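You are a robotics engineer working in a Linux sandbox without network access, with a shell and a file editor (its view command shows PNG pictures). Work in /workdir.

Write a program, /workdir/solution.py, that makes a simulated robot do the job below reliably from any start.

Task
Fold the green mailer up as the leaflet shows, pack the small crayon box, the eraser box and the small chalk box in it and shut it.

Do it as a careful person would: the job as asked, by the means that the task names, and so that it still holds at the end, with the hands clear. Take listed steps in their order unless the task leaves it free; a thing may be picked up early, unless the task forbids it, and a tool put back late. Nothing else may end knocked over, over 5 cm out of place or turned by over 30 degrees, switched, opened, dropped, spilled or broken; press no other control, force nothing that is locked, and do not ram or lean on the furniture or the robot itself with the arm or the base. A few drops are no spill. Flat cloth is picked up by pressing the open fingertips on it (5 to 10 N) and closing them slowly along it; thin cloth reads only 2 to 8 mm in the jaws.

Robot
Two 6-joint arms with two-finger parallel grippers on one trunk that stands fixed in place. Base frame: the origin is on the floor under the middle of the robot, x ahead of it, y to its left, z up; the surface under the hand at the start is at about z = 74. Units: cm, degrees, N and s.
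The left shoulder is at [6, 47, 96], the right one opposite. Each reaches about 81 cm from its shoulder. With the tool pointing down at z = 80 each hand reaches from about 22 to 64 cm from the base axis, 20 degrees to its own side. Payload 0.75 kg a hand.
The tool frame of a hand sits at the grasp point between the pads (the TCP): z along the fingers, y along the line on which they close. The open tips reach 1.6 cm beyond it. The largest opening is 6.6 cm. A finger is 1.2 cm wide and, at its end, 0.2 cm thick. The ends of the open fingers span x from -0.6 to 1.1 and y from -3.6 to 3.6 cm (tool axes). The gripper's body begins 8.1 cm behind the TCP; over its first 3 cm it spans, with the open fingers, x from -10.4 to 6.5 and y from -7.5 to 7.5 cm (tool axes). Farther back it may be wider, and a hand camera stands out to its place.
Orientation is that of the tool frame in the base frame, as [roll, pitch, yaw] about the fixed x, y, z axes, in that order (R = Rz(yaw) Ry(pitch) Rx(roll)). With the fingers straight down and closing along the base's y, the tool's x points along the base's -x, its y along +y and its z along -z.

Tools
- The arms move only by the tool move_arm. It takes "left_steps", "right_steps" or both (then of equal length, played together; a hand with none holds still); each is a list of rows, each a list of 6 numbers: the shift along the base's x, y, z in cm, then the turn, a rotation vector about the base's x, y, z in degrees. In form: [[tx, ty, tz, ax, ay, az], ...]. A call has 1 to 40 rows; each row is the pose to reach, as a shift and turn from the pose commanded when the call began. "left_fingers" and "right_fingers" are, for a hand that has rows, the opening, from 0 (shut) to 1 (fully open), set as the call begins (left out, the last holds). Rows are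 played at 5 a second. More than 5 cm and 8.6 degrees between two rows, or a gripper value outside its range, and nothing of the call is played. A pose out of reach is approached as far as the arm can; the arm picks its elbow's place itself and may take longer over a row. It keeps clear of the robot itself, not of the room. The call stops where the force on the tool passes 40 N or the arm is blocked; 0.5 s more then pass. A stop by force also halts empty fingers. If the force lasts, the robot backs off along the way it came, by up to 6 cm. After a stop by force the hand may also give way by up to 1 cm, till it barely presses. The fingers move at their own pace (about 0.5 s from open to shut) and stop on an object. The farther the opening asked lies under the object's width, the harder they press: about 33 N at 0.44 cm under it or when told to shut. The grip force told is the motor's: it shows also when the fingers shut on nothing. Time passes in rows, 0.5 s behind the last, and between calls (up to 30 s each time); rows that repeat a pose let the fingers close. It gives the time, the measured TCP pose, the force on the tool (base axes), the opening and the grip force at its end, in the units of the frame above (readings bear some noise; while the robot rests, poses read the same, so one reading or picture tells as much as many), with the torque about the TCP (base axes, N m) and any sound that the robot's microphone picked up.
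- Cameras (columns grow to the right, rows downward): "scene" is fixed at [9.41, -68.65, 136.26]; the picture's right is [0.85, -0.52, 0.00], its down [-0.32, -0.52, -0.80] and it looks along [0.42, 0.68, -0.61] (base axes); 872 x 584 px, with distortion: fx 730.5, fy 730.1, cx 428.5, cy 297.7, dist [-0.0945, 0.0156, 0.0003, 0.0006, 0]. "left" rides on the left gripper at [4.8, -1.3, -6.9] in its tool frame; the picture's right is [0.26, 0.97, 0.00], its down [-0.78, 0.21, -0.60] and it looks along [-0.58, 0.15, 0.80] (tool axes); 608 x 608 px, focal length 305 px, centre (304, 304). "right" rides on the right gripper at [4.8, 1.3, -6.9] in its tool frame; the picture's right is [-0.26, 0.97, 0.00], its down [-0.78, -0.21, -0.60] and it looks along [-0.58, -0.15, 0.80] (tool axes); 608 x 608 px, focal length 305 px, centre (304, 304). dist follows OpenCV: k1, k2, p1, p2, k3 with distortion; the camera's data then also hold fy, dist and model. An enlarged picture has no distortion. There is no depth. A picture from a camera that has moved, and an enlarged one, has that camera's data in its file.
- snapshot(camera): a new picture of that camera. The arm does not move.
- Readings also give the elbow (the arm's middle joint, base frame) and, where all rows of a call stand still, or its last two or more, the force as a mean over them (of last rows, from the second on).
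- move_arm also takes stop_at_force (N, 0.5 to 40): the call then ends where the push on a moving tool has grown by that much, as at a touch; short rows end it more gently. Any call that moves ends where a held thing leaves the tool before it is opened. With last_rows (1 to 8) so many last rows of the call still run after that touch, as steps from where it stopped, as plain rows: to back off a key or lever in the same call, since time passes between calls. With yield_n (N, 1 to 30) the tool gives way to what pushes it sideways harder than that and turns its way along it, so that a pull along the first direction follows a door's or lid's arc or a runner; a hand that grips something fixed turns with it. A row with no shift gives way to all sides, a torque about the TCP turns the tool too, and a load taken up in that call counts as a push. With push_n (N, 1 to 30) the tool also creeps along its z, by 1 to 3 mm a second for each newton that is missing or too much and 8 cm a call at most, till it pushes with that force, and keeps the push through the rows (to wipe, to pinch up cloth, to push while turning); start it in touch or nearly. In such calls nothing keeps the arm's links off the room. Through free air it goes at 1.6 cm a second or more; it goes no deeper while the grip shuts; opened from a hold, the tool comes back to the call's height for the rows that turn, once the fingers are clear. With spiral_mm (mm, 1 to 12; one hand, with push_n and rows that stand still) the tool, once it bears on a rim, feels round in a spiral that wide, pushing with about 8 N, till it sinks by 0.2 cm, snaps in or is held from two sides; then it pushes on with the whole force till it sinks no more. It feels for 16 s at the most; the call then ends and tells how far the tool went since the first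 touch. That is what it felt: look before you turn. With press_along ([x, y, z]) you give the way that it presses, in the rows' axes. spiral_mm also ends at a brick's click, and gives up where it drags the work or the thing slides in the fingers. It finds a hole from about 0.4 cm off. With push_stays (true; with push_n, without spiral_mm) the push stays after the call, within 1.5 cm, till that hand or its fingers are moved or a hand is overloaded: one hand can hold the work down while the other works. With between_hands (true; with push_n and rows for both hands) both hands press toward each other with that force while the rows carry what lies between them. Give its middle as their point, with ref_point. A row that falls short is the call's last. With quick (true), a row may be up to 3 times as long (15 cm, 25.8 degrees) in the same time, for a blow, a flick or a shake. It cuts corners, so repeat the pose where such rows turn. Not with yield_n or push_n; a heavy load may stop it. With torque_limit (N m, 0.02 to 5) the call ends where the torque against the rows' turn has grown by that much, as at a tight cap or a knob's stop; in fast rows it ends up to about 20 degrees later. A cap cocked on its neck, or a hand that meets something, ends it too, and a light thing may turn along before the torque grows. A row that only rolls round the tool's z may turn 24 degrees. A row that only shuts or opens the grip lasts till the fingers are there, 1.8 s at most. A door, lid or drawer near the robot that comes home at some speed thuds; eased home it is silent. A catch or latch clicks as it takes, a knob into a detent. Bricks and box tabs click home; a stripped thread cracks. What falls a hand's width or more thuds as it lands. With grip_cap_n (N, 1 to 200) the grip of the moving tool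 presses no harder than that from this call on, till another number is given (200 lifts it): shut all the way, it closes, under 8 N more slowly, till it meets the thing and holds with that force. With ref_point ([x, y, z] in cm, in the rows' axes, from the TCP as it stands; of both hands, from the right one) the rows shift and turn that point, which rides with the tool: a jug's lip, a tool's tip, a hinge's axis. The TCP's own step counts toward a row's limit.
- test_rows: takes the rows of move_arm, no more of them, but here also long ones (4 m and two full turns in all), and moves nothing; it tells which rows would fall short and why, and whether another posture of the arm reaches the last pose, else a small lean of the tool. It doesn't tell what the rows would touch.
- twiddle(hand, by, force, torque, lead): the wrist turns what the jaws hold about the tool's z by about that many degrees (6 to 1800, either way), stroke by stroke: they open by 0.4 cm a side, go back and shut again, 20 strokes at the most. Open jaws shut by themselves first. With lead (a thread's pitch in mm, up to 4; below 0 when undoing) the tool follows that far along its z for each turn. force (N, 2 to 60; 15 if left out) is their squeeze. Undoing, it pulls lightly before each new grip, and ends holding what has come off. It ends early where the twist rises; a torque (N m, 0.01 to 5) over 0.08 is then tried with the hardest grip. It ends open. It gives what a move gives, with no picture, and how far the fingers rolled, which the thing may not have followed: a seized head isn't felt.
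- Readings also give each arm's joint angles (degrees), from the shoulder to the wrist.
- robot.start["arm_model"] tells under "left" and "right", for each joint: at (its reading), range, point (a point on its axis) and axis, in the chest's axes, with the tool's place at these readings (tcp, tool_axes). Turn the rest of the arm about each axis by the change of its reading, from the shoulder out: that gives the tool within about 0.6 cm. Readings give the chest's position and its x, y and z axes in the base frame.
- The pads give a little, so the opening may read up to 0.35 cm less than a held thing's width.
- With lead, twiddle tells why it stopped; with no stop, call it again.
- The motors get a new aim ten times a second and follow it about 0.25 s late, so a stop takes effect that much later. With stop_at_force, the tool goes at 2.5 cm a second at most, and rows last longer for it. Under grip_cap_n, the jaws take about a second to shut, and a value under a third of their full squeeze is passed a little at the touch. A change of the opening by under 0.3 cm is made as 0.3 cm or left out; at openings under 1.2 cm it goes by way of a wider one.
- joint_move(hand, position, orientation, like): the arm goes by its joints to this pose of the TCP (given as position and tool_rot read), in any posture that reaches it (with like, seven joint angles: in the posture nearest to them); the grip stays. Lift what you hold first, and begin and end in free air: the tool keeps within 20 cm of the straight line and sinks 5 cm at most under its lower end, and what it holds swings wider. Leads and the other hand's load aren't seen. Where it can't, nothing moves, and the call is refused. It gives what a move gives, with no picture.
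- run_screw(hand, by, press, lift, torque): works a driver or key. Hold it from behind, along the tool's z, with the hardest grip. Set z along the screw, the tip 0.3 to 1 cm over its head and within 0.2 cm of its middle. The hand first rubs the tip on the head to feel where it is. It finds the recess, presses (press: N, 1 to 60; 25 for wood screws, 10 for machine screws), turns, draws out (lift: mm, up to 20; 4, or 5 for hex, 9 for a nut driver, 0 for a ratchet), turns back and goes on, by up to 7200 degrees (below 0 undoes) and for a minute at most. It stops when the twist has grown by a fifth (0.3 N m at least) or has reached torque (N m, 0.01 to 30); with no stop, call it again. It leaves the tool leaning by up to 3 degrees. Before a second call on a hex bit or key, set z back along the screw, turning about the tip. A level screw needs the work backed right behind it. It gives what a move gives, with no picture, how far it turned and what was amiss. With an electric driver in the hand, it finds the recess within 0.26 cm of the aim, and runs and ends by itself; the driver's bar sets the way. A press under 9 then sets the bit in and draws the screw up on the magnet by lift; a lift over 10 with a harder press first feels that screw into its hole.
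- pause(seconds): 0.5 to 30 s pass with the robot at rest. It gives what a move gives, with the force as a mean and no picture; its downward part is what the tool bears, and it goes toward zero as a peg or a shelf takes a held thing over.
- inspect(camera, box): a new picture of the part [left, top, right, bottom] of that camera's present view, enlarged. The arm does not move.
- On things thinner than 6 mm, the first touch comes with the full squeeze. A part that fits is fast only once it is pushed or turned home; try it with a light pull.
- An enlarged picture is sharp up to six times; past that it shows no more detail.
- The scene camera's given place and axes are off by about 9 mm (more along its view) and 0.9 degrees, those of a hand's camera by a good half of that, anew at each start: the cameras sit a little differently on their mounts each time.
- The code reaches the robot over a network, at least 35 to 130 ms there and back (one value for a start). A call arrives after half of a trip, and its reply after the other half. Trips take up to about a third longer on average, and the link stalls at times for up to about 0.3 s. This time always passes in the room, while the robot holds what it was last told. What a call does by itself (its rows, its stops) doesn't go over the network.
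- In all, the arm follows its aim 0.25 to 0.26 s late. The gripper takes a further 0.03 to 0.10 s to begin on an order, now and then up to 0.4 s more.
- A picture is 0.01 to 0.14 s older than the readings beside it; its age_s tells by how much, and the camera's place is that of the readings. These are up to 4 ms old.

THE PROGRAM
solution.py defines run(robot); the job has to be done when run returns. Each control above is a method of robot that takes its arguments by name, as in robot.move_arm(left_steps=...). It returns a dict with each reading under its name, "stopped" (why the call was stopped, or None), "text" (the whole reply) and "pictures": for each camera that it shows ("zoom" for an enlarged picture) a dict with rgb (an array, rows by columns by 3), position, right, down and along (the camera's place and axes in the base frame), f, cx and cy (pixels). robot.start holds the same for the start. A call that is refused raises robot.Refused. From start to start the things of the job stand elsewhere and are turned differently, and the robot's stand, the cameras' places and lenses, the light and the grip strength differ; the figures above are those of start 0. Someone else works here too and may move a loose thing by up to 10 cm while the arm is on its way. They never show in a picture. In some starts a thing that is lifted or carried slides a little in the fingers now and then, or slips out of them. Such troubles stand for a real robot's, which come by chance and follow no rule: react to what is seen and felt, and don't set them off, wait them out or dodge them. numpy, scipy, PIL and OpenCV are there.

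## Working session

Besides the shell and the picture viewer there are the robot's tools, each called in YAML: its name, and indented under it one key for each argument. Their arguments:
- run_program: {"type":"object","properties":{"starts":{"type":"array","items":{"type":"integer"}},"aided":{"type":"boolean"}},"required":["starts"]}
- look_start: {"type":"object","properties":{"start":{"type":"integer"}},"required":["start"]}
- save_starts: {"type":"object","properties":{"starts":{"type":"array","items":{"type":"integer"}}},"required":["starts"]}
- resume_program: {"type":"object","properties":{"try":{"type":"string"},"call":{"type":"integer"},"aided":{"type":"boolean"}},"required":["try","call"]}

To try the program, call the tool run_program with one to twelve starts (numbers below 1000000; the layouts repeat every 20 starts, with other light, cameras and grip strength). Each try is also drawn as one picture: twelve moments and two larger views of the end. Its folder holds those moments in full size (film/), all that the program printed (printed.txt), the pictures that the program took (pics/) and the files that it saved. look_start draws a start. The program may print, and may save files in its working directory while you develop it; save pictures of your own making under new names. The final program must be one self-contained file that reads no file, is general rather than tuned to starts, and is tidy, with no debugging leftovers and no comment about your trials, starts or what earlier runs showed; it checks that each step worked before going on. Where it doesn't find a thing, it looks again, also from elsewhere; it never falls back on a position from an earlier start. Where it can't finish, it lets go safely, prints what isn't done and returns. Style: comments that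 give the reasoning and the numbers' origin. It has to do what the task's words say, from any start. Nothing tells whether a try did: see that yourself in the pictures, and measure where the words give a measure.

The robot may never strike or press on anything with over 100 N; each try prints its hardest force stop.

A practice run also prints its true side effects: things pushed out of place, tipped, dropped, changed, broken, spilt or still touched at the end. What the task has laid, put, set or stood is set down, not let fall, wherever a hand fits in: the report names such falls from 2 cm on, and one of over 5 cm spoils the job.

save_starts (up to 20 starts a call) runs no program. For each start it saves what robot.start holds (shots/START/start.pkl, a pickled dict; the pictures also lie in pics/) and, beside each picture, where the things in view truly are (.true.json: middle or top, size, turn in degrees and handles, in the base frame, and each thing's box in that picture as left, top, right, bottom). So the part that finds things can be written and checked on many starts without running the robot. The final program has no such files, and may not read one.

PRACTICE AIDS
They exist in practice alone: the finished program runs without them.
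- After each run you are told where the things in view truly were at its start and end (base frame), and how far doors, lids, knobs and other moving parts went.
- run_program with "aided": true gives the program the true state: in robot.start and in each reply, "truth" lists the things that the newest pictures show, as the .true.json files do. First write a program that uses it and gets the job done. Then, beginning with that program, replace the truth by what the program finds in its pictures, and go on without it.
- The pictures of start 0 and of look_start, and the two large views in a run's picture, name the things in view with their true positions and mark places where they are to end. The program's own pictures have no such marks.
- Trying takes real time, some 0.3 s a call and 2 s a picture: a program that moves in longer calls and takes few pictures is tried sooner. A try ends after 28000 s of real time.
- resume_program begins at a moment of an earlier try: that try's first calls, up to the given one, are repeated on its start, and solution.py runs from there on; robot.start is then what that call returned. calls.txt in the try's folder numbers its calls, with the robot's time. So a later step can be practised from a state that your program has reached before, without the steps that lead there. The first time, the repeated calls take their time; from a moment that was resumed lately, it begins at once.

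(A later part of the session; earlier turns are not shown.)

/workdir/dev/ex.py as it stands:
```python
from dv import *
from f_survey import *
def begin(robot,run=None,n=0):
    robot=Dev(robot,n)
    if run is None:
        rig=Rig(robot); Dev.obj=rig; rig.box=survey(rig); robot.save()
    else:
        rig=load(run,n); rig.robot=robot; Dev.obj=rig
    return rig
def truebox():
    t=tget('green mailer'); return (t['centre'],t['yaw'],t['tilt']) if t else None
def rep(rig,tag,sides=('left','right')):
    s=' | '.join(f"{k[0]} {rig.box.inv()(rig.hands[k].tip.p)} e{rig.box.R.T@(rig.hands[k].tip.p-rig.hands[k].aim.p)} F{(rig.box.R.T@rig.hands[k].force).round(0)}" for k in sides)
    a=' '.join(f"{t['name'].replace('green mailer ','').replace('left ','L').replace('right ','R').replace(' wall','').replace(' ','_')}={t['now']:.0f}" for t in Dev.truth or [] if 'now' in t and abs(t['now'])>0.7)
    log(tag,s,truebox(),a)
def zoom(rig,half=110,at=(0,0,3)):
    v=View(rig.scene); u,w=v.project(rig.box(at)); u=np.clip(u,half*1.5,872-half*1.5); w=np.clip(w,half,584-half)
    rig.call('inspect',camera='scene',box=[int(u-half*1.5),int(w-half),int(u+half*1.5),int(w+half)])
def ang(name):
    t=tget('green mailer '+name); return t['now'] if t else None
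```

```bash
cd /workdir; ls; ls src dev; wc -l src/*.py dev/*.py; cat solution.py
```

```text
dev
pics
runs
shots
solution.py
src
start0
tab.py
tab2.py
dev:
__pycache__
cal1.py
cal2.py
cal_005_start17.pkl
cal_005_start2.pkl
col.py
dv.py
ex.py
fing.py
fing2.py
fit.py
kin.py
lag.py
lg
lib0.py
model.py
mont.py
py
rect.py
rect2.py
t_find.py
top.py
vw.py

src:
__pycache__
a_geometry.py
b_mailer.py
c_vision.py
d_hands.py
e_rig.py
f_survey.py
  138 src/a_geometry.py
  100 src/b_mailer.py
  227 src/c_vision.py
  125 src/d_hands.py
   82 src/e_rig.py
   67 src/f_survey.py
   19 dev/cal1.py
   33 dev/cal2.py
   11 dev/col.py
   41 dev/dv.py
   20 dev/ex.py
   36 dev/fing.py
   21 dev/fing2.py
   60 dev/fit.py
   31 dev/kin.py
   23 dev/lag.py
   40 dev/lib0.py
   77 dev/model.py
   16 dev/mont.py
   22 dev/rect.py
   36 dev/rect2.py
   13 dev/t_find.py
   14 dev/top.py
   16 dev/vw.py
 1268 total
import sys; sys.path.insert(0,'/workdir/dev')
from ex import *
def run(robot):
    rig=begin(robot,'018',50); B=rig.box
    R=attitude((-sin(22),0,-cos(22)),(0,-1,0))
    def at(r,a,dz=0): return B@Pose(vec(9.0+r*cos(a),7.0,r*sin(a)+dz),R)
    L=4.65; A=lambda: ang('right back ear'); rest=13
    rig.move({'right':[at(L+1.5,3)]},fingers={'right':0},rest=3)
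    for a,hold in ((50,0),(50,20),(70,0),(90,0),(90,0),(90,20),(110,0),(130,0),(130,20),(150,0),(150,20),(168,0),(168,20)):
        b0=max(rest-30,4)
        rig.move({'right':[at(L+1.5,b0)]+[at(3.9,b) for b in np.linspace(b0,a,7)]},step=1.5); m=A()
        if hold: rig.call('pause',seconds=hold)
        m2=A(); b1=max(rest-35,4)
        rig.move({'right':[at(3.9,b) for b in np.linspace(a,b1,5)[1:]]+[at(L+2.5,b1)]},step=2); rest=A(); log(a,hold,':',m,m2,'->',rest,';')
    rig.call('pause',seconds=25); log(A())
    for a in (80,60,40,20):
        rig.move({'right':[at(7,40),at(7,90),at(7,rest+25),at(4,rest+25)]+[at(4,b) for b in np.linspace(rest+25,a,5)[1:]]},step=2); m=A()
        rig.move({'right':[at(4,b) for b in np.linspace(a,rest+25,5)[1:]]+[at(7,rest+25)]},step=2); rest=A(); log('rev',a,':',m,'->',rest,';')
```

```bash
cd /workdir; cat src/a_geometry.py src/b_mailer.py src/c_vision.py
```

```text
import cv2
import numpy as np
from scipy.ndimage import map_coordinates
from scipy.optimize import least_squares

# ----------------------------------------------------------------------------------------------
# Poses (cm, degrees) and the arms' kinematics
# ----------------------------------------------------------------------------------------------

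TABLE = 74.0
SIDE = {"left": 1, "right": -1}
OTHER = {"left": "right", "right": "left"}
FULL_OPENING = 6.6


def vec(*x):
    return np.array(x, float)


def unit(v):
    v = np.asarray(v, float)
    return v / (np.linalg.norm(v) + 1e-12)


def rot(v):
    return cv2.Rodrigues(np.radians(np.asarray(v, float)))[0]


def rotvec(R):
    """Rotation vector in degrees (OpenCV's own rounds small turns to nothing)."""
    v = vec(R[2, 1] - R[1, 2], R[0, 2] - R[2, 0], R[1, 0] - R[0, 1]) / 2
    s, c = np.linalg.norm(v), (np.trace(R) - 1) / 2
    if c < -0.99:
        return np.degrees(cv2.Rodrigues(R)[0].ravel())
    return np.degrees(v * (np.arctan2(s, c) / s if s > 1e-9 else 1.0))


def rx(a):
    return rot([a, 0, 0])


def ry(a):
    return rot([0, a, 0])


def rz(a):
    return rot([0, 0, a])


def wrap(a):
    return (a + 180) % 360 - 180


def sin(a):
    return np.sin(np.radians(a))


def cos(a):
    return np.cos(np.radians(a))


class Pose:
    """A place p and axes R; `a @ b` chains poses, `a(points)` carries points over."""

    def __init__(self, p=(0, 0, 0), R=None):
        self.p = np.array(p, float)
        self.R = np.eye(3) if R is None else R

    def __matmul__(self, other):
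        return Pose(self.p + self.R @ other.p, self.R @ other.R)

    def __call__(self, points):
        return np.asarray(points, float) @ self.R.T + self.p

    def inv(self):
        return Pose(-self.R.T @ self.p, self.R.T)

    def shifted(self, *d):
        return Pose(self.p + np.ravel(d), self.R)

    def toward(self, other, t):
        return Pose(self.p + t * (other.p - self.p), rot(t * rotvec(other.R @ self.R.T)) @ self.R)

    def gap(self, other):
        return np.linalg.norm(other.p - self.p), np.linalg.norm(rotvec(other.R @ self.R.T))

    @property
    def yaw(self):
        return np.degrees(np.arctan2(self.R[1, 0], self.R[0, 0]))


def nudge(x):
    return Pose(x[:3], rot(x[3:6]))


DOWN = np.diag([-1.0, 1.0, -1.0])

# Link lengths and joint ranges are those of robot.start["arm_model"]: the upper arm goes 30 cm up
# and 6 cm ahead, the forearm is 30 cm long, the TCP lies 20 cm beyond the wrist.
UPPER_ARM = vec(6, 0, 30)
FOREARM, HAND = 30.0, 20.0
TOOL_AXES = ry(90)


def shoulder(side):
    return vec(6, 47 * SIDE[side], 96)


def forward(side, q):
    """TCP pose for the six joint angles; the left arm's yaw and roll joints are mirrored."""
    m = -SIDE[side]
    R = rz(m * q[0]) @ ry(q[1])
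    p = shoulder(side) + R @ UPPER_ARM
    R = R @ ry(q[2] - 90) @ rx(m * q[3])
    p = p + R[:, 0] * FOREARM
    R = R @ ry(q[4]) @ rx(m * q[5])
    return Pose(p + R[:, 0] * HAND, R @ TOOL_AXES)


def wrist_distance(side, pose):
    return np.linalg.norm(pose.p - HAND * pose.R[:, 2] - shoulder(side))


def inverse(side, pose):
    """Joint angles for a TCP pose, elbow up and wrist bent downward; stretched if out of reach."""
    m = -SIDE[side]
    w = pose.p - HAND * pose.R[:, 2] - shoulder(side)
    a, d = np.linalg.norm(UPPER_ARM), np.linalg.norm(w)
    crank = np.degrees(np.arctan2(UPPER_ARM[0], UPPER_ARM[2]))
    at_shoulder = np.degrees(np.arccos(np.clip((a * a + d * d - FOREARM ** 2) / (2 * a * d), -1, 1)))
    at_elbow = np.degrees(np.arccos(np.clip((a * a + FOREARM ** 2 - d * d) / (2 * a * FOREARM), -1, 1)))
    q0 = np.degrees(np.arctan2(w[1], w[0]))
    q1 = 90 - np.degrees(np.arctan2(w[2], np.hypot(w[0], w[1]))) - at_shoulder - crank
    q2 = 180 - at_elbow + crank
    W = (rz(q0) @ ry(q1 + q2 - 90)).T @ pose.R @ TOOL_AXES.T
    q3, q4, q5 = np.degrees([np.arctan2(W[1, 0], -W[2, 0]), np.arccos(np.clip(W[0, 0], -1, 1)),
                             np.arctan2(W[0, 1], W[0, 2])])
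    return vec(m * q0, q1, q2, m * q3, q4, m * q5)
from a_geometry import *

# ----------------------------------------------------------------------------------------------
# The mailer: rigid panels on creases
# ----------------------------------------------------------------------------------------------
# The die cut was measured on rectified pictures of the flat blank. Mailer axes: origin in the
# middle of the bottom, x to the right, y toward the lid, z up. L and R are the sides x < 0, x > 0.

CARD = 0.28


def die_cut():
    panels = {}

    def add(name, parent, pivot, axis, outline):
        a = np.array(outline, float)
        if np.sum(a[:, 0] * np.roll(a[:, 1], -1) - a[:, 1] * np.roll(a[:, 0], -1)) < 0:
            a = a[::-1]
        panels[name] = dict(parent=parent, pivot=vec(*pivot, 0), axis=vec(*axis, 0), outline=a)

    def both(half):
        return half + [(-x, y) for x, y in half[::-1] if x]

    add("bottom", None, (0, 0), (1, 0), both([(9.3, -5.15), (9.3, 5.15)]))
    add("front", "bottom", (0, -5.15), (-1, 0),
        both([(0, -9.78), (0.6, -9.93), (1.0, -10.35), (1.12, -10.84), (9.0, -10.84), (9.0, -5.15)]))
    add("back", "bottom", (0, 5.15), (1, 0), both([(9.0, 5.15), (9.0, 10.96)]))
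    add("lid", "back", (0, 10.96), (1, 0), both([(8.26, 10.96), (8.26, 20.93)]))
    add("tuck", "lid", (0, 20.93), (1, 0),
        both([(7.78, 20.93), (7.78, 23.9), (7.62, 24.7), (7.2, 25.38), (6.48, 25.9), (5.65, 26.07)]))
    ear = [(9.0, 5.47), (13.33, 5.47), (13.73, 5.9), (13.73, 9.08), (11.27, 10.52), (9.0, 10.66)]
    wing = [(8.26, 11.24), (9.0, 11.33), (9.82, 11.67), (10.56, 12.18), (11.51, 13.11), (12.56, 14.51),
            (13.14, 15.47), (13.14, 18.5), (8.26, 20.25)]
    for end, s in (("L", -1), ("R", 1)):
        for name, parent, outline in (
                ("earF", "front", [(x, -y) for x, y in ear]),
                ("earB", "back", ear),
                ("outer", "bottom", [(9.3, -5.15), (10, -5.27), (15.14, -5.27), (15.14, 5.27), (10, 5.27), (9.3, 5.15)]),
                ("top", "outer" + end, [(15.14, -4.85), (15.81, -4.83), (15.81, 4.83), (15.14, 4.85)]),
                ("inner", "top" + end, [(15.81, -4.83), (21.35, -4.54), (21.35, 4.54), (15.81, 4.83)]),
                ("wing", "lid", wing)):
            add(name + end, parent, (s * outline[0][0], 0), (0, -s), [(s * x, y) for x, y in outline])
    return panels


PANELS = die_cut()
NAMES = list(PANELS)


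def folded(angles):
    """For each panel, the pose that takes its flat coordinates to the mailer's at these crease angles."""
    poses = {}
    for name, panel in PANELS.items():
        R = rot(panel["axis"] * angles.get(name, 0.0))
        turn = Pose(panel["pivot"] - R @ panel["pivot"], R)
        poses[name] = poses[panel["parent"]] @ turn if panel["parent"] else turn
    return poses


def within(outline, xy):
    x, y = xy[:, :1], xy[:, 1:2]
    a, b = outline, np.roll(outline, -1, 0)
    crossing = (b[:, 0] - a[:, 0]) * (y - a[:, 1]) / (b[:, 1] - a[:, 1] + 1e-12) + a[:, 0]
    return (((a[:, 1] > y) != (b[:, 1] > y)) & (x < crossing)).sum(1) % 2 == 1


def ray_hits(poses, eye, rays):
    """How far along each ray (1 = its end) each panel is met; inf where it is missed."""
    hits = np.full((len(rays), len(NAMES)), np.inf)
    for i, name in enumerate(NAMES):
        o, d = poses[name].inv()(eye), rays @ poses[name].R
        s = -o[2] / np.where(np.abs(d[:, 2]) < 1e-9, 1e-9, d[:, 2])
        met = (s > 0) & within(PANELS[name]["outline"], o[:2] + s[:, None] * d[:, :2])
        hits[met, i] = s[met]
    return hits


def edge_samples(step):
    """Rows of (panel number, x, y, direction) along all panel edges."""
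    rows = []
    for i, name in enumerate(NAMES):
        a = PANELS[name]["outline"]
        for p, q in zip(a, np.roll(a, -1, 0)):
            n = int(round(np.linalg.norm(q - p) / step))
            rows += [[i, *(p + (q - p) * (k + 0.5) / n), *unit(q - p)] for k in range(n)]
    return np.array(rows)


def carried_by():
    """[i, j] is true where crease j moves panel i."""
    table = np.zeros((len(NAMES), len(NAMES)), bool)
    for i, name in enumerate(NAMES):
        while PANELS[name]["parent"]:
            table[i, NAMES.index(name)] = True
            name = PANELS[name]["parent"]
    return table


EDGES = edge_samples(0.4)
CARRIED = carried_by()
from b_mailer import *

# ----------------------------------------------------------------------------------------------
# Pictures
# ----------------------------------------------------------------------------------------------


class View:
    """A picture with its camera's pose (x right, y down, z ahead)."""

    def __init__(self, picture):
        u, _, v = np.linalg.svd(np.array([picture["right"], picture["down"], picture["along"]], float).T)
        self.pose = Pose(picture["position"], u @ v)
        self.f = vec(picture["f"], picture.get("fy", picture["f"]))
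        self.centre = vec(picture["cx"], picture["cy"]) - 0.5
        self.dist = picture.get("dist")
        self.rgb = np.asarray(picture["rgb"])
        # The log ratio of green to the larger other colour is about 0.4 on the card and about 0 on
        # the table in any light; the 12 grey levels keep the grain of dark parts out of it.
        soft = cv2.GaussianBlur(self.rgb.astype(np.float32), (0, 0), 0.7)
        self.green = np.log((soft[..., 1] + 12) / (np.maximum(soft[..., 0], soft[..., 2]) + 12))
        self.bright = soft.max(2)
        self.not_green = self.rgb[..., ::2].mean(2, dtype=np.float32)

    def depth(self, points):
        return (points - self.pose.p) @ self.pose.R[:, 2]

    def project(self, points):
        d = (points - self.pose.p) @ self.pose.R
        xy = d[..., :2] / np.maximum(d[..., 2:], 1e-3)
        if self.dist is not None:
            r2 = np.minimum(np.sum(xy * xy, -1, keepdims=True), 1.5)
            xy = xy * (1 + self.dist[0] * r2 + self.dist[1] * r2 * r2)
        return xy * self.f + self.centre

    def shows(self, points, rim=4):
        uv = self.project(points)
        size = vec(*self.rgb.shape[1::-1])
        return (self.depth(points) > 2) & np.all((uv > rim) & (uv < size - 1 - rim), -1)


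def sample(image, uv, outside=0.0):
    return map_coordinates(image, [uv[..., 1], uv[..., 0]], order=1, cval=outside)


def sharpest_rise(image, uv, normal, offset):
    """Sub-pixel place of the rise in `image` within 2.5 px of the offset along the normal."""
    e = np.arange(-2.5, 2.6, 0.5)
    profile = sample(image, uv[:, None] + (offset[:, None] + e)[..., None] * normal[:, None])
    rise = np.maximum(np.diff(profile, axis=1), 0) ** 2 + 1e-6
    return offset + rise @ (e[1:] - 0.25) / rise.sum(1)


def contour(view, poses):
    """Points on the panels' edges as the view sees them: panel, place, pixel, outward normal in the
    picture, and how far along the ray just outside of the edge another panel lies (1 = at the edge)."""
    panel = EDGES[:, 0].astype(int)
    R = np.array([poses[n].R for n in NAMES])[panel]
    P = np.einsum("nij,nj->ni", R[:, :, :2], EDGES[:, 1:3]) + np.array([poses[n].p for n in NAMES])[panel]
    along = np.einsum("nij,nj->ni", R[:, :, :2], EDGES[:, 3:5])
    out = np.cross(along, P - view.pose.p)
    out *= (np.sign(np.sum(out * np.cross(along, R[:, :, 2]), 1)) / np.linalg.norm(out, axis=1))[:, None]
    P = P + R[:, :, 2] * (CARD / 2 * np.sign(np.sum(out * R[:, :, 2], 1)))[:, None]
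    seen = view.shows(P)
    panel, P, along, out = panel[seen], P[seen], along[seen], out[seen]
    uv = view.project(P)
    normal = (view.project(P + 0.01 * along) - uv)[:, ::-1] * [1, -1]
    outward = np.sign(np.sum(normal * (view.project(P + 0.01 * out) - uv), 1))
    normal *= (outward / (np.linalg.norm(normal, axis=1) + 1e-12))[:, None]
    hits = ray_hits(poses, view.pose.p, P + 0.3 * out - view.pose.p)
    hits[np.arange(len(P)), panel] = np.inf
    return panel, P, uv, normal, hits.min(1, initial=np.inf)


def seek_outline(view, uv, normal, reach):
    """Offsets along the normals to where green gives way to something lit that is not green.
    Dark things don't count: they may be a finger in front of the card."""
    step = 0.5 if reach < 8 else 1.0
    s = np.arange(-reach - 4, reach + 4.01, step)
    k = int(3 / step)
    line = uv[:, None] + s[None, :, None] * normal[:, None]
    green, bright = sample(view.green, line), sample(view.bright, line)
    card = np.cumsum(np.clip((green - 0.1) / 0.15, 0, 1), 1)
    behind = np.cumsum(np.clip((0.25 - green) / 0.15, 0, 1) * np.clip((bright - 45) / 25, 0, 1), 1)
    j = np.arange(k, len(s) - k - 1)
    score = np.minimum(card[:, j] - card[:, j - k], behind[:, j + k] - behind[:, j]) / k
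    best = np.argmax(score - 0.3 * np.abs(s[j]) / reach, 1)
    found = score[np.arange(len(uv)), best] > 0.6
    return sharpest_rise(view.not_green, uv, normal, s[j][best] + step / 2), found


class Fit:
    """Draws the model onto the green outline in some views, by Gauss-Newton steps with a narrowing search.
    Unknown are the mailer's pose, a correction of each camera and the named creases; the `doubt`s
    are their standard deviations beforehand (cm, degrees)."""

    def __init__(self, views, pose, angles, doubt, camera_doubt, crease_doubt=None, reaches=(24, 16, 10, 6, 4, 3)):
        self.views, self.pose, self.angles = views, pose, dict(angles)
        self.creases = list(crease_doubt or {})
        spread = np.r_[doubt, np.tile(np.repeat(camera_doubt, 3), len(views)), [crease_doubt[n] for n in self.creases]]
        prior = np.diag(1 / spread ** 2)
        x = np.zeros(len(spread))
        for reach in reaches:
            J, r, self.panel, self.expected = self.measure(reach)
            scale = max(0.7, reach / 5)
            dx = np.zeros(len(x))
            for widen in (3, 2, 1, 1, 1):
                # Neighbouring edge points share their errors, so each counts as twice as noisy.
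                w = 1 / (1 + ((r - J @ dx) / (scale * widen)) ** 2) / (2 * scale) ** 2
                information = (J * w[:, None]).T @ J + prior
                dx = np.linalg.solve(information, J.T @ (w * r) - prior @ x)
            x += dx
            self.apply(dx)
        self.covariance = np.linalg.inv(information)
        self.panel = self.panel[np.abs(r - J @ dx) < 1.5]
        self.support = len(self.panel)
        sd = np.sqrt(np.diag(self.covariance))
        self.pose_sd = sd[:6]
        self.crease_sd = dict(zip(self.creases, sd[len(sd) - len(self.creases):]))

    def measure(self, reach):
        poses = {n: self.pose @ p for n, p in folded(self.angles).items()}
        first_crease = 6 + 6 * len(self.views)
        rows, offsets, panels, expected = [], [], [], 0
        for k, view in enumerate(self.views):
            panel, P, uv, normal, behind = contour(view, poses)
            offset, found = seek_outline(view, uv, normal, reach)
            use = found & np.isinf(behind)
            expected += np.isinf(behind).sum()
            panel, P, uv, normal = panel[use], P[use], uv[use], normal[use]
            G = np.stack([np.sum((view.project(P + 0.01 * e) - uv) * normal, 1) / 0.01 for e in np.eye(3)], 1)
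            J = np.zeros((len(P), first_crease + len(self.creases)))
            J[:, :6] = np.c_[G, np.radians(np.cross(P - self.pose.p, G))]
            J[:, 6 + 6 * k:12 + 6 * k] = -np.c_[G, np.radians(np.cross(P - view.pose.p, G))]
            for i, name in enumerate(self.creases):
                swing = np.cross(poses[name].R @ PANELS[name]["axis"], P - poses[name](PANELS[name]["pivot"]))
                J[:, first_crease + i] = CARRIED[panel, NAMES.index(name)] * np.radians(np.sum(swing * G, 1))
            rows.append(J)
            offsets.append(offset[use])
            panels.append(panel)
        return np.vstack(rows), np.concatenate(offsets), np.concatenate(panels), expected

    def apply(self, dx):
        def moved(pose, d):
            return Pose(pose.p + d[:3], rot(d[3:6]) @ pose.R)

        self.pose = moved(self.pose, dx)
        for k, view in enumerate(self.views):
            view.pose = moved(view.pose, dx[6 + 6 * k:])
        for name, d in zip(self.creases, dx[6 + 6 * len(self.views):]):
            self.angles[name] = self.angles.get(name, 0.0) + d


def on_table(x, y, yaw):
    return Pose((x, y, TABLE + CARD / 2), rz(yaw))


def find_blank(views):
    """Coarse pose of the flat blank and the share of it that was seen: the green of the views, laid on
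    a 0.5 cm map of the table, is matched with the die cut at every 4 degrees."""
    cell, x0, y0, half = 0.5, -15.0, -85.0, 56
    Y, X = np.meshgrid(np.arange(y0, 75, cell), np.arange(x0, 100, cell))
    P = np.stack([X, Y, np.full_like(X, TABLE + CARD)], -1)
    vote, seen = np.zeros(X.shape), np.zeros(X.shape)
    for view in views:
        uv, shown = view.project(P), view.shows(P)
        card = shown & (sample(view.green, uv) > 0.22)
        bare = shown & ~card & (sample(view.bright, uv) > 70)
        vote += 1.0 * card - 1.0 * bare
        seen += card
    vote = np.clip(vote, -1, 1).astype(np.float32)
    best = (-np.inf,)
    for yaw in range(-180, 180, 4):
        shape = np.zeros((2 * half + 1, 2 * half + 1), np.uint8)
        for panel in PANELS.values():
            corners = (panel["outline"] @ rz(yaw)[:2, :2].T / cell + half)[:, ::-1]
            cv2.fillPoly(shape, [np.round(corners * 16).astype(np.int32)], 1, shift=4)
        rim = cv2.dilate(shape, np.ones((9, 9), np.uint8)) - shape
        _, score, _, (j, i) = cv2.minMaxLoc(cv2.matchTemplate(vote, shape - np.float32(0.5) * rim, cv2.TM_CCORR))
        if score > best[0]:
            share = np.mean(seen[i:i + len(shape), j:j + len(shape)][shape > 0] > 0)
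            best = (score, on_table(x0 + (i + half) * cell, y0 + (j + half) * cell, yaw), share)
    return best[1:]


def find_fingertips(views, tip, opening):
    """Corrects `tip`, the fingertips' pose in a hand camera's frame, on the open fingers' outline.
    The fingers are what stays dark in all views while the room behind them changes."""
    view = views[0]
    image = np.max([v.bright for v in views], 0)
    table = np.median(image[:200])
    t = np.linspace(0.15, 0.9, 14)[:, None]
    points, along, middle = [], [], []
    for s in (-1, 1):
        # Outline edges of a finger, triangulated from pictures at several openings: the 1 cm wide
        # end, and the first 2 cm of the inner far edge and of the outer near edge.
        for a, b in (((0.5, 0, 0), (-0.5, 0, 0)), ((-0.5, 0, 0), (-1.28, 0.21, -2)), ((0.46, 0.09, 0), (0.83, 0.94, -2))):
            a, b = ((vec(*c) + [0, opening / 2, 0]) * [1, s, 1] for c in (a, b))
            points.append(a + t * (b - a))
            along.append(np.tile(unit(b - a), (len(t), 1)))
            middle.append(np.tile(vec(0, s * (opening / 2 + 0.3), -1.2), (len(t), 1)))
    points, along, middle = np.vstack(points), np.vstack(along), np.vstack(middle)

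    def pixels(pose, P):
        d = pose(P)
        return d[:, :2] / d[:, 2:] * view.f + view.centre

    x = np.zeros(6)
    for reach in (18, 12, 8, 5, 3):
        pose = tip @ nudge(x)
        uv = pixels(pose, points)
        normal = (pixels(pose, points + 0.01 * along) - uv)[:, ::-1] * [1, -1]
        normal *= (np.sign(np.sum(normal * (uv - pixels(pose, middle)), 1)) / np.linalg.norm(normal, axis=1))[:, None]
        s = np.arange(-reach - 3, reach + 3.1)
        lit = np.clip((sample(image, uv[:, None] + s[None, :, None] * normal[:, None]) / table - 0.4) / 0.3, 0, 1)
        rise = lit[:, 4:] - lit[:, :-4]
        best = np.argmax(rise - 0.3 * np.abs(s[2:-2]) / reach, 1)
        found = rise[np.arange(len(uv)), best] > 0.5
        edge = uv + sharpest_rise(image, uv, normal, s[2:-2][best])[:, None] * normal

        def misfit(x):
            off = np.sum((pixels(tip @ nudge(x), points) - edge) * normal, 1)[found]
            return np.r_[off / max(1.0, reach / 5), x[:3] / 1.0, x[3:] / 0.4]

        result = least_squares(misfit, x, loss="soft_l1")
        x = result.x
    return tip @ nudge(x), np.sum(np.abs(result.fun[:-6]) < 1.5) / len(points)
```

```bash
cd /workdir; cat src/d_hands.py src/e_rig.py src/f_survey.py
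```

```text
from c_vision import *

# ----------------------------------------------------------------------------------------------
# The hands: where they truly are, and how to get them where they should be
# ----------------------------------------------------------------------------------------------
# All planning is done for the "tip" pose: the tool's axes, with the origin in the middle between
# the very ends of the fingers.

NOMINAL_TIP = Pose((0.35, 0, 1.7))

# Standard deviations of what differs anew at each start: joint zeros (degrees), the arm's foot and
# the camera's mount (cm, degrees).
ERROR_SPREAD = np.r_[[1.0, 1.0, 1.0, 2.5, 2.5, 3.0], [0.6] * 3, [0.4] * 3, [0.6] * 3, [0.6] * 3]


def give(side, q):
    """How far each joint sags under the arm's weight, and how far friction makes it trail its command
    (degrees; fitted to commands and readings). The shoulder's grow with the arm's overhang."""
    overhang = np.linalg.norm((forward(side, q)((0, 0, -11)) - shoulder(side))[:2]) / 50
    return vec(0, 1.4 * overhang, 0.41, 0, 0, 0), vec(0.34, 0.06 + 0.7 * overhang, 0.46, 0.13, 0.1, 0.32)


class Hand:
    """Commands lead the joints by what they sag and trail. The commanded pose, which the robot doesn't
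    tell, and a factor on the friction are learnt from the readings."""

    def __init__(self, side, reply):
        self.side = side
        self.errors = np.zeros(len(ERROR_SPREAD))
        self.take(reply)
        self.mount = self.reading.inv() @ View(reply["pictures"][side]).pose
        self.tip_in_camera = self.mount.inv() @ NOMINAL_TIP
        self.friction = 1.0
        self.doubt = np.diag([0] * 6 + [0.2]) ** 2
        self.halted()

    def take(self, reply):
        roll, pitch, yaw = reply[self.side + "_tool_rot"]
        self.reading = Pose(reply[self.side + "_position"], rz(yaw) @ ry(pitch) @ rx(roll))
        self.joints = inverse(self.side, self.reading)
        self.opening = reply[self.side + "_grip_width"]
        self.force = vec(*reply.get(self.side + "_mean force", reply[self.side + "_force"]))

    def foot(self, errors):
        at = Pose(shoulder(self.side))
        return at @ nudge(errors[6:12]) @ at.inv()

    def camera_at(self, joints, errors=None):
        e = self.errors if errors is None else errors
        return self.foot(e) @ forward(self.side, joints + e[:6]) @ self.mount @ nudge(e[12:])

    @property
    def tip(self):
        return self.camera_at(self.joints) @ self.tip_in_camera

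    def tool_for(self, tip):
        return self.foot(self.errors).inv() @ tip @ (self.mount @ nudge(self.errors[12:]) @ self.tip_in_camera).inv()

    def joints_for(self, tip):
        return inverse(self.side, self.tool_for(tip)) - self.errors[:6]

    def reaches(self, tip):
        """Short of the stretched elbow (60.6 cm), of the straight wrist and of the rolls' stops."""
        q = self.joints_for(tip)
        return wrist_distance(self.side, self.tool_for(tip)) < 59 and 12 < q[4] < 122 and max(abs(q[3]), abs(q[5])) < 170

    def rows(self, tips):
        """The rows of a call that takes the tip through `tips`, which count as commanded from now on."""
        before, first, rows = self.joints_for(self.aim), self.command, []
        for tip in tips:
            q = self.joints_for(tip)
            sag, play = give(self.side, q)
            self.lead = np.clip(self.lead + (q - before) / 0.08, -1, 1)
            self.command = forward(self.side, q - sag + self.lead * play * self.friction)
            rows.append([*map(float, self.command.p - first.p), *map(float, rotvec(self.command.R @ first.R.T))])
            before = q
        way = vec(1, 0.3) @ self.aim.gap(tips[-1])
        self.doubt += np.diag(vec(1, 1, 1.5, 2, 2, 2, 0.2) * (0.025 + 0.002 * way)) ** 2
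        self.aim = tips[-1]
        return rows

    def learn(self):
        """At rest in free air: a Kalman step on how far the reading is from the expected one."""
        def apart(a, b):
            return np.r_[a.p - b.p, rotvec(b.R.T @ a.R)]

        q = self.joints_for(self.aim)
        sag, play = give(self.side, q)
        expected = forward(self.side, q)
        H = np.c_[np.eye(6), apart(forward(self.side, q - np.trunc(self.lead) * play), expected)]
        gain = self.doubt @ H.T @ np.linalg.inv(H @ self.doubt @ H.T + np.diag([0.07] * 3 + [0.25] * 3) ** 2)
        x = gain @ apart(self.reading, expected)
        self.doubt -= gain @ H @ self.doubt
        self.command = Pose(self.command.p + x[:3], self.command.R @ rot(x[3:6]))
        self.friction = np.clip(self.friction + x[6], 0.5, 1.6)
        self.aim = self.tip

    def halted(self):
        """After a stop the command is anchored anew, about where the hand has got to."""
        self.command, self.aim, self.lead = self.reading, self.tip, np.zeros(6)
        self.doubt += np.diag([0.7] * 3 + [1.0] * 3 + [0]) ** 2


def calibrate(hands, sightings, blank):
    """Least squares for both arms' errors and the blank's pose. A sighting is (side, joint readings,
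    the camera's pose over the blank as the picture gives it, weights of that pose)."""
    n = len(ERROR_SPREAD)
    sides = list(hands)

    def split(x):
        return {s: x[3 + i * n:3 + (i + 1) * n] for i, s in enumerate(sides)}

    def misfit(x):
        errors, over = split(x), on_table(*x[:3]).inv()
        out = [e / ERROR_SPREAD for e in errors.values()]
        for side, joints, seen, weights in sightings:
            camera = over @ hands[side].camera_at(joints, errors[side])
            out.append(weights @ np.r_[camera.p - seen.p, rotvec(camera.R @ seen.R.T)])
        return np.concatenate(out)

    start = np.r_[blank.p[:2], blank.yaw, np.concatenate([hands[s].errors for s in sides])]
    result = least_squares(misfit, start, loss="soft_l1", f_scale=2.0, max_nfev=25)
    for side, errors in split(result.x).items():
        hands[side].errors = errors
    return on_table(*result.x[:3]), result.fun[2 * n:].reshape(-1, 6)
from d_hands import *

# ----------------------------------------------------------------------------------------------
# Moving and looking
# ----------------------------------------------------------------------------------------------


class Trouble(Exception):
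    """A step did not work."""


def attitude(along, camera_side):
    """Tool axes with the fingers pointing `along` and the hand's camera toward `camera_side`."""
    z = unit(along)
    x = unit(np.asarray(camera_side, float) - z * (z @ np.asarray(camera_side, float)))
    return np.c_[x, np.cross(z, x), z]


def strides(length, step, first, last):
    """Shares of a leg done after each row. A path ends slowly, or the joints would coast on."""
    for n in range(1, 1000):
        k = np.arange(n)
        d = np.min([np.full(n, step), 1.2 + 1.2 * k if first else k + step, 0.35 + 0.7 * k[::-1] if last else k + step], 0)
        if d.sum() >= length:
            return np.cumsum(d) / d.sum()


class Rig:
    def __init__(self, robot):
        self.robot = robot
        self.hands = {side: Hand(side, robot.start) for side in SIDE}

    def call(self, name, **arguments):
        reply = getattr(self.robot, name)(**arguments)
        if "left_position" in reply:
            for hand in self.hands.values():
                hand.take(reply)
        return reply

    def move(self, paths, fingers=None, step=4.0, free=False, rest=0, **options):
        """Takes the hands' tips through their waypoints ({side: [poses]}, equally many) at `step` cm a
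        row, then lets `rest` rows pass. `free` says that they end touching nothing. False if stopped."""
        self.robot.save()
        paths = {s: [self.hands[s].aim] + (p if isinstance(p, list) else [p]) for s, p in paths.items()}
        tips = {s: [] for s in paths}
        legs = len(next(iter(paths.values()))) - 1
        for k in range(legs):
            # A row may go 5 cm or turn 8.6 degrees.
            length = np.max([p[k].gap(p[k + 1]) * vec(1, 5 / 8.6) for p in paths.values()])
            for s, p in paths.items():
                tips[s] += [p[k].toward(p[k + 1], t) for t in strides(length, step, k == 0, k == legs - 1)]
        tips = {s: t + t[-1:] * rest for s, t in tips.items()}
        grips = {s + "_fingers": float(np.clip(w / FULL_OPENING, 0, 1)) for s, w in (fingers or {}).items()}
        for i in range(0, len(next(iter(tips.values()))), 40):
            rows = {s + "_steps": self.hands[s].rows(t[i:i + 40]) for s, t in tips.items()}
            reply = self.call("move_arm", **rows, **grips, **options)
            if reply["stopped"] or "out of reach" in reply["text"]:
                for s in paths:
                    self.hands[s].halted()
                return False
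        for s in paths if free is True else free or ():
            self.hands[s].learn()
        return True

    def settle(self, goals, within=0.08, **options):
        """Moves in free air, and corrects till the readings put each tip that near its goal."""
        for _ in range(4):
            if not self.move(goals, free=True, **options):
                return False
            goals = {s: p[-1] if isinstance(p, list) else p for s, p in goals.items()}
            goals = {s: p for s, p in goals.items() if self.hands[s].tip.gap(p)[0] > within}
            options = {}
            if not goals:
                break
        return True

    def view(self, camera):
        view = View(self.call("snapshot", camera=camera)["pictures"][camera])
        if camera in self.hands:
            hand = self.hands[camera]
            view.pose = hand.camera_at(hand.joints)
        return view
from e_rig import *

# ----------------------------------------------------------------------------------------------
# Finding the blank, and learning the arms' errors on it
# ----------------------------------------------------------------------------------------------

FLAT_DOUBT = (2, 2, 0.01, 0.01, 0.01, 3)


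def park(side):
    """High up and out of the other arm's way."""
    return Pose((27, 33 * SIDE[side], 102), DOWN)


def survey_poses(hand, centre):
    """Views of the blank that work all three wrist joints: (turn about the vertical, lean toward the
    hand's own side, lean toward the robot, height)."""
    s = SIDE[hand.side]
    for turn, lean, back, height in ((0, 10, 0, 22), (-45, 15, -15, 15), (-90, 30, 0, 14), (-20, 50, -10, 12),
                                     (0, 30, 25, 14), (45, 25, 10, 12), (90, 25, 0, 14), (30, 15, -15, 17)):
        for more in range(0, 40, 3):
            R = rx(-s * min(lean + more, 55)) @ ry(-back) @ rz(s * turn) @ DOWN
            sight = R @ (-0.35, 0, 0.93)
            p = centre + sight / sight[2] * height + (0, 0.4 * s * more, 0)
            pose = Pose((np.clip(p[0], 27, 44), *p[1:]), R)
            if hand.reaches(pose):
                yield pose
                break


def sight_blank(view, blank, doubt):
    """The camera's pose over the blank, and its weights; None if too little of the outline fits."""
    fit = Fit([view], blank, {}, [1e-3] * 6, doubt, reaches=(48, 32, 24, 16, 10, 6, 4, 3) if doubt[1] > 1 else (16, 10, 6, 4, 3))
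    if fit.support < max(60, 0.4 * fit.expected):
        return None
    turn = np.kron(np.eye(2), blank.R.T)
    # What the arm's model leaves unexplained is about 0.05 cm and 0.1 degrees.
    covariance = turn @ fit.covariance[6:12, 6:12] @ turn.T + np.diag([0.05] * 3 + [0.1] * 3) ** 2
    return blank.inv() @ view.pose, np.linalg.inv(np.linalg.cholesky(covariance))


def survey(rig):
    """Returns the blank's pose; the hands then know their errors."""
    rig.move({s: [rig.hands[s].aim.shifted(0, 0, max(0, 100 - rig.hands[s].aim.p[2])), park(s)] for s in SIDE},
             fingers=dict.fromkeys(SIDE, FULL_OPENING), free=True)
    views = [View(p) for p in rig.robot.start["pictures"].values()] + [rig.view("scene")]
    blank, share = find_blank(views)
    if share < 0.5:
        raise Trouble("the flat mailer was not found")
    sightings = []
    for side in ("right", "left"):
        hand, views = rig.hands[side], []
        for pose in list(survey_poses(hand, blank((0, 4, 0)))):
            rig.move({side: pose}, free=True)
            views.append(rig.view(side))
            known = sum(s[0] == side for s in sightings)
            seen = sight_blank(views[-1], blank, (2, 4) if known < 3 else (0.7, 1))
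            if seen:
                sightings.append((side, hand.joints, *seen))
                blank, misfit = calibrate(rig.hands, sightings, blank)
            hand.aim = hand.tip
        hand.tip_in_camera, share = find_fingertips(views, (hand.mount @ nudge(hand.errors[12:])).inv() @ NOMINAL_TIP, hand.opening)
        hand.aim = hand.tip
        log(side, "views", len(views), sum(s[0] == side for s in sightings), "fingers", share, (hand.mount @ nudge(hand.errors[12:]) @ hand.tip_in_camera).p, "errors", hand.errors)
        rig.move({side: park(side)}, free=True)
    log("blank", blank.p, blank.yaw, "misfit", np.sqrt(np.mean(misfit ** 2, 1)))
    return blank
```

```bash
cd /workdir; cat dev/dv.py dev/ex.py dev/vw.py dev/py dev/lg dev/mont.py
```

```text
"""dev harness: logging, state pickles for resume"""
import sys, pickle, os, builtins, time, glob
import numpy as np
sys.path.insert(0,'/workdir/src')
np.set_printoptions(precision=2,suppress=True,linewidth=220)
_f=None
def log(*a):
    global _f
    if _f is None: _f=open('log.txt','a')
    print(f'[{Dev.n}]',*[f'{x:.2f}' if isinstance(x,(float,np.floating)) else x for x in a],file=_f,flush=True)
builtins.log=log
class Dev:
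    n=0; obj=None; truth=None; last=None
    def __init__(s,robot,n=0):
        s._r=robot; s.start=robot.start; s.Refused=robot.Refused; Dev.n=n; Dev.obj=None
        global _f; _f=None
        os.makedirs('st',exist_ok=True); Dev.truth=robot.start.get('truth')
    def save(s):
        if Dev.obj is not None: pickle.dump(Dev.obj,open(f'st/{Dev.n}.pkl','wb'))
    def __reduce__(s): return (type(None),())
    def __getattr__(s,name):
        f=getattr(s._r,name)
        def g(**kw):
            if not os.path.exists(f'st/{Dev.n}.pkl'): s.save()
            r=f(**kw); Dev.n+=1
            if 'truth' in r: Dev.truth=r['truth']
            if 'left_position' in r: Dev.last=r
            if r.get('stopped'): log('STOPPED',r['stopped'])
            for l in r.get('text','').split('\n'):
                if 'out of reach' in l or 'sound' in l or 'heard' in l: log('NOTE',l[:220])
            with open('texts.txt','a') as t: t.write(f'--- {Dev.n} {name} { {k:v for k,v in kw.items() if "steps" not in k} }\n{r.get("text")}\n')
            return r
        return g
def load(run,n):
    d=glob.glob(f'/workdir/runs/{run}*')[0]
    return pickle.load(open(f'{d}/st/{n}.pkl','rb'))
def tangles():
    return ' '.join(f"{t['name'].replace('green mailer ','').replace('left','L').replace('right','R')}={t['now']}" for t in Dev.truth or [] if 'now' in t)
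def tget(name):
    for t in Dev.truth or []:
        if t['name']==name: return t
from dv import *
from f_survey import *
def begin(robot,run=None,n=0):
    robot=Dev(robot,n)
    if run is None:
        rig=Rig(robot); Dev.obj=rig; rig.box=survey(rig); robot.save()
    else:
        rig=load(run,n); rig.robot=robot; Dev.obj=rig
    return rig
def truebox():
    t=tget('green mailer'); return (t['centre'],t['yaw'],t['tilt']) if t else None
def rep(rig,tag,sides=('left','right')):
    s=' | '.join(f"{k[0]} {rig.box.inv()(rig.hands[k].tip.p)} e{rig.box.R.T@(rig.hands[k].tip.p-rig.hands[k].aim.p)} F{(rig.box.R.T@rig.hands[k].force).round(0)}" for k in sides)
    a=' '.join(f"{t['name'].replace('green mailer ','').replace('left ','L').replace('right ','R').replace(' wall','').replace(' ','_')}={t['now']:.0f}" for t in Dev.truth or [] if 'now' in t and abs(t['now'])>0.7)
    log(tag,s,truebox(),a)
def zoom(rig,half=110,at=(0,0,3)):
    v=View(rig.scene); u,w=v.project(rig.box(at)); u=np.clip(u,half*1.5,872-half*1.5); w=np.clip(w,half,584-half)
    rig.call('inspect',camera='scene',box=[int(u-half*1.5),int(w-half),int(u+half*1.5),int(w+half)])
def ang(name):
    t=tget('green mailer '+name); return t['now'] if t else None
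import sys; sys.path.insert(0,'/workdir/dev')
from dv import *
from f_survey import *
import json
def loadview(path):
    path=path[:-4] if path.endswith('.png') else path
    j=json.load(open(path+'.json')); j['rgb']=cv2.imread(path+'.png')[...,::-1].copy(); return View(j)
def overlay(view,pose,angles,k=1,col=(0,0,255),img=None):
    if img is None: img=cv2.resize(view.rgb[...,::-1].copy(),None,fx=k,fy=k,interpolation=cv2.INTER_CUBIC)
    poses={n:pose@p for n,p in folded(angles).items()}
    S=edge_samples(0.2); P=np.zeros((len(S),3))
    for i,n in enumerate(NAMES):
        m=S[:,0]==i; P[m]=poses[n](np.c_[S[m,1:3],np.zeros(m.sum())])
    vis=(ray_hits(poses,view.pose.p,P-view.pose.p).min(1)>0.99)&view.shows(P)
    for u,v in view.project(P[vis]): cv2.circle(img,(int(round((u+.5)*k-.5)),int(round((v+.5)*k-.5))),1 if k>1 else 0,col,-1)
    return img
#!/bin/bash
cd /tmp; PYTHONPATH=$PYTHONPATH:/workdir/dev python3 "$@"
#!/bin/bash
cd /workdir/runs; d=$(ls -d [0-9]* | tail -1); echo $d; sed 's/  */ /g; s/\[ /[/g; s/ \]/]/g' $d/log.txt | cut -c1-${1:-230}
import sys,cv2,numpy as np,glob
def mont(files,out,cols=3,w=600):
    ims=[]
    for f in files:
        i=cv2.imread(f) if isinstance(f,str) else f
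        i=cv2.resize(i,(w,int(w*i.shape[0]/i.shape[1])),interpolation=cv2.INTER_AREA)
        if isinstance(f,str): cv2.putText(i,f.split('/')[-1][:-4],(4,16),0,0.55,(0,255,255),2)
        ims.append(i)
    rows=[]
    for k in range(0,len(ims),cols):
        r=ims[k:k+cols]; h=max(i.shape[0] for i in r)
        r=[cv2.copyMakeBorder(i,0,h-i.shape[0],0,0,0) for i in r]+[np.zeros((h,w,3),np.uint8)]*(cols-len(r))
        rows.append(np.hstack(r))
    cv2.imwrite(out,np.vstack(rows))
if __name__=='__main__':
    cols,w=int(sys.argv[1]),int(sys.argv[2]); mont(sys.argv[3:],'/workdir/pics/m.png',cols,w)
```

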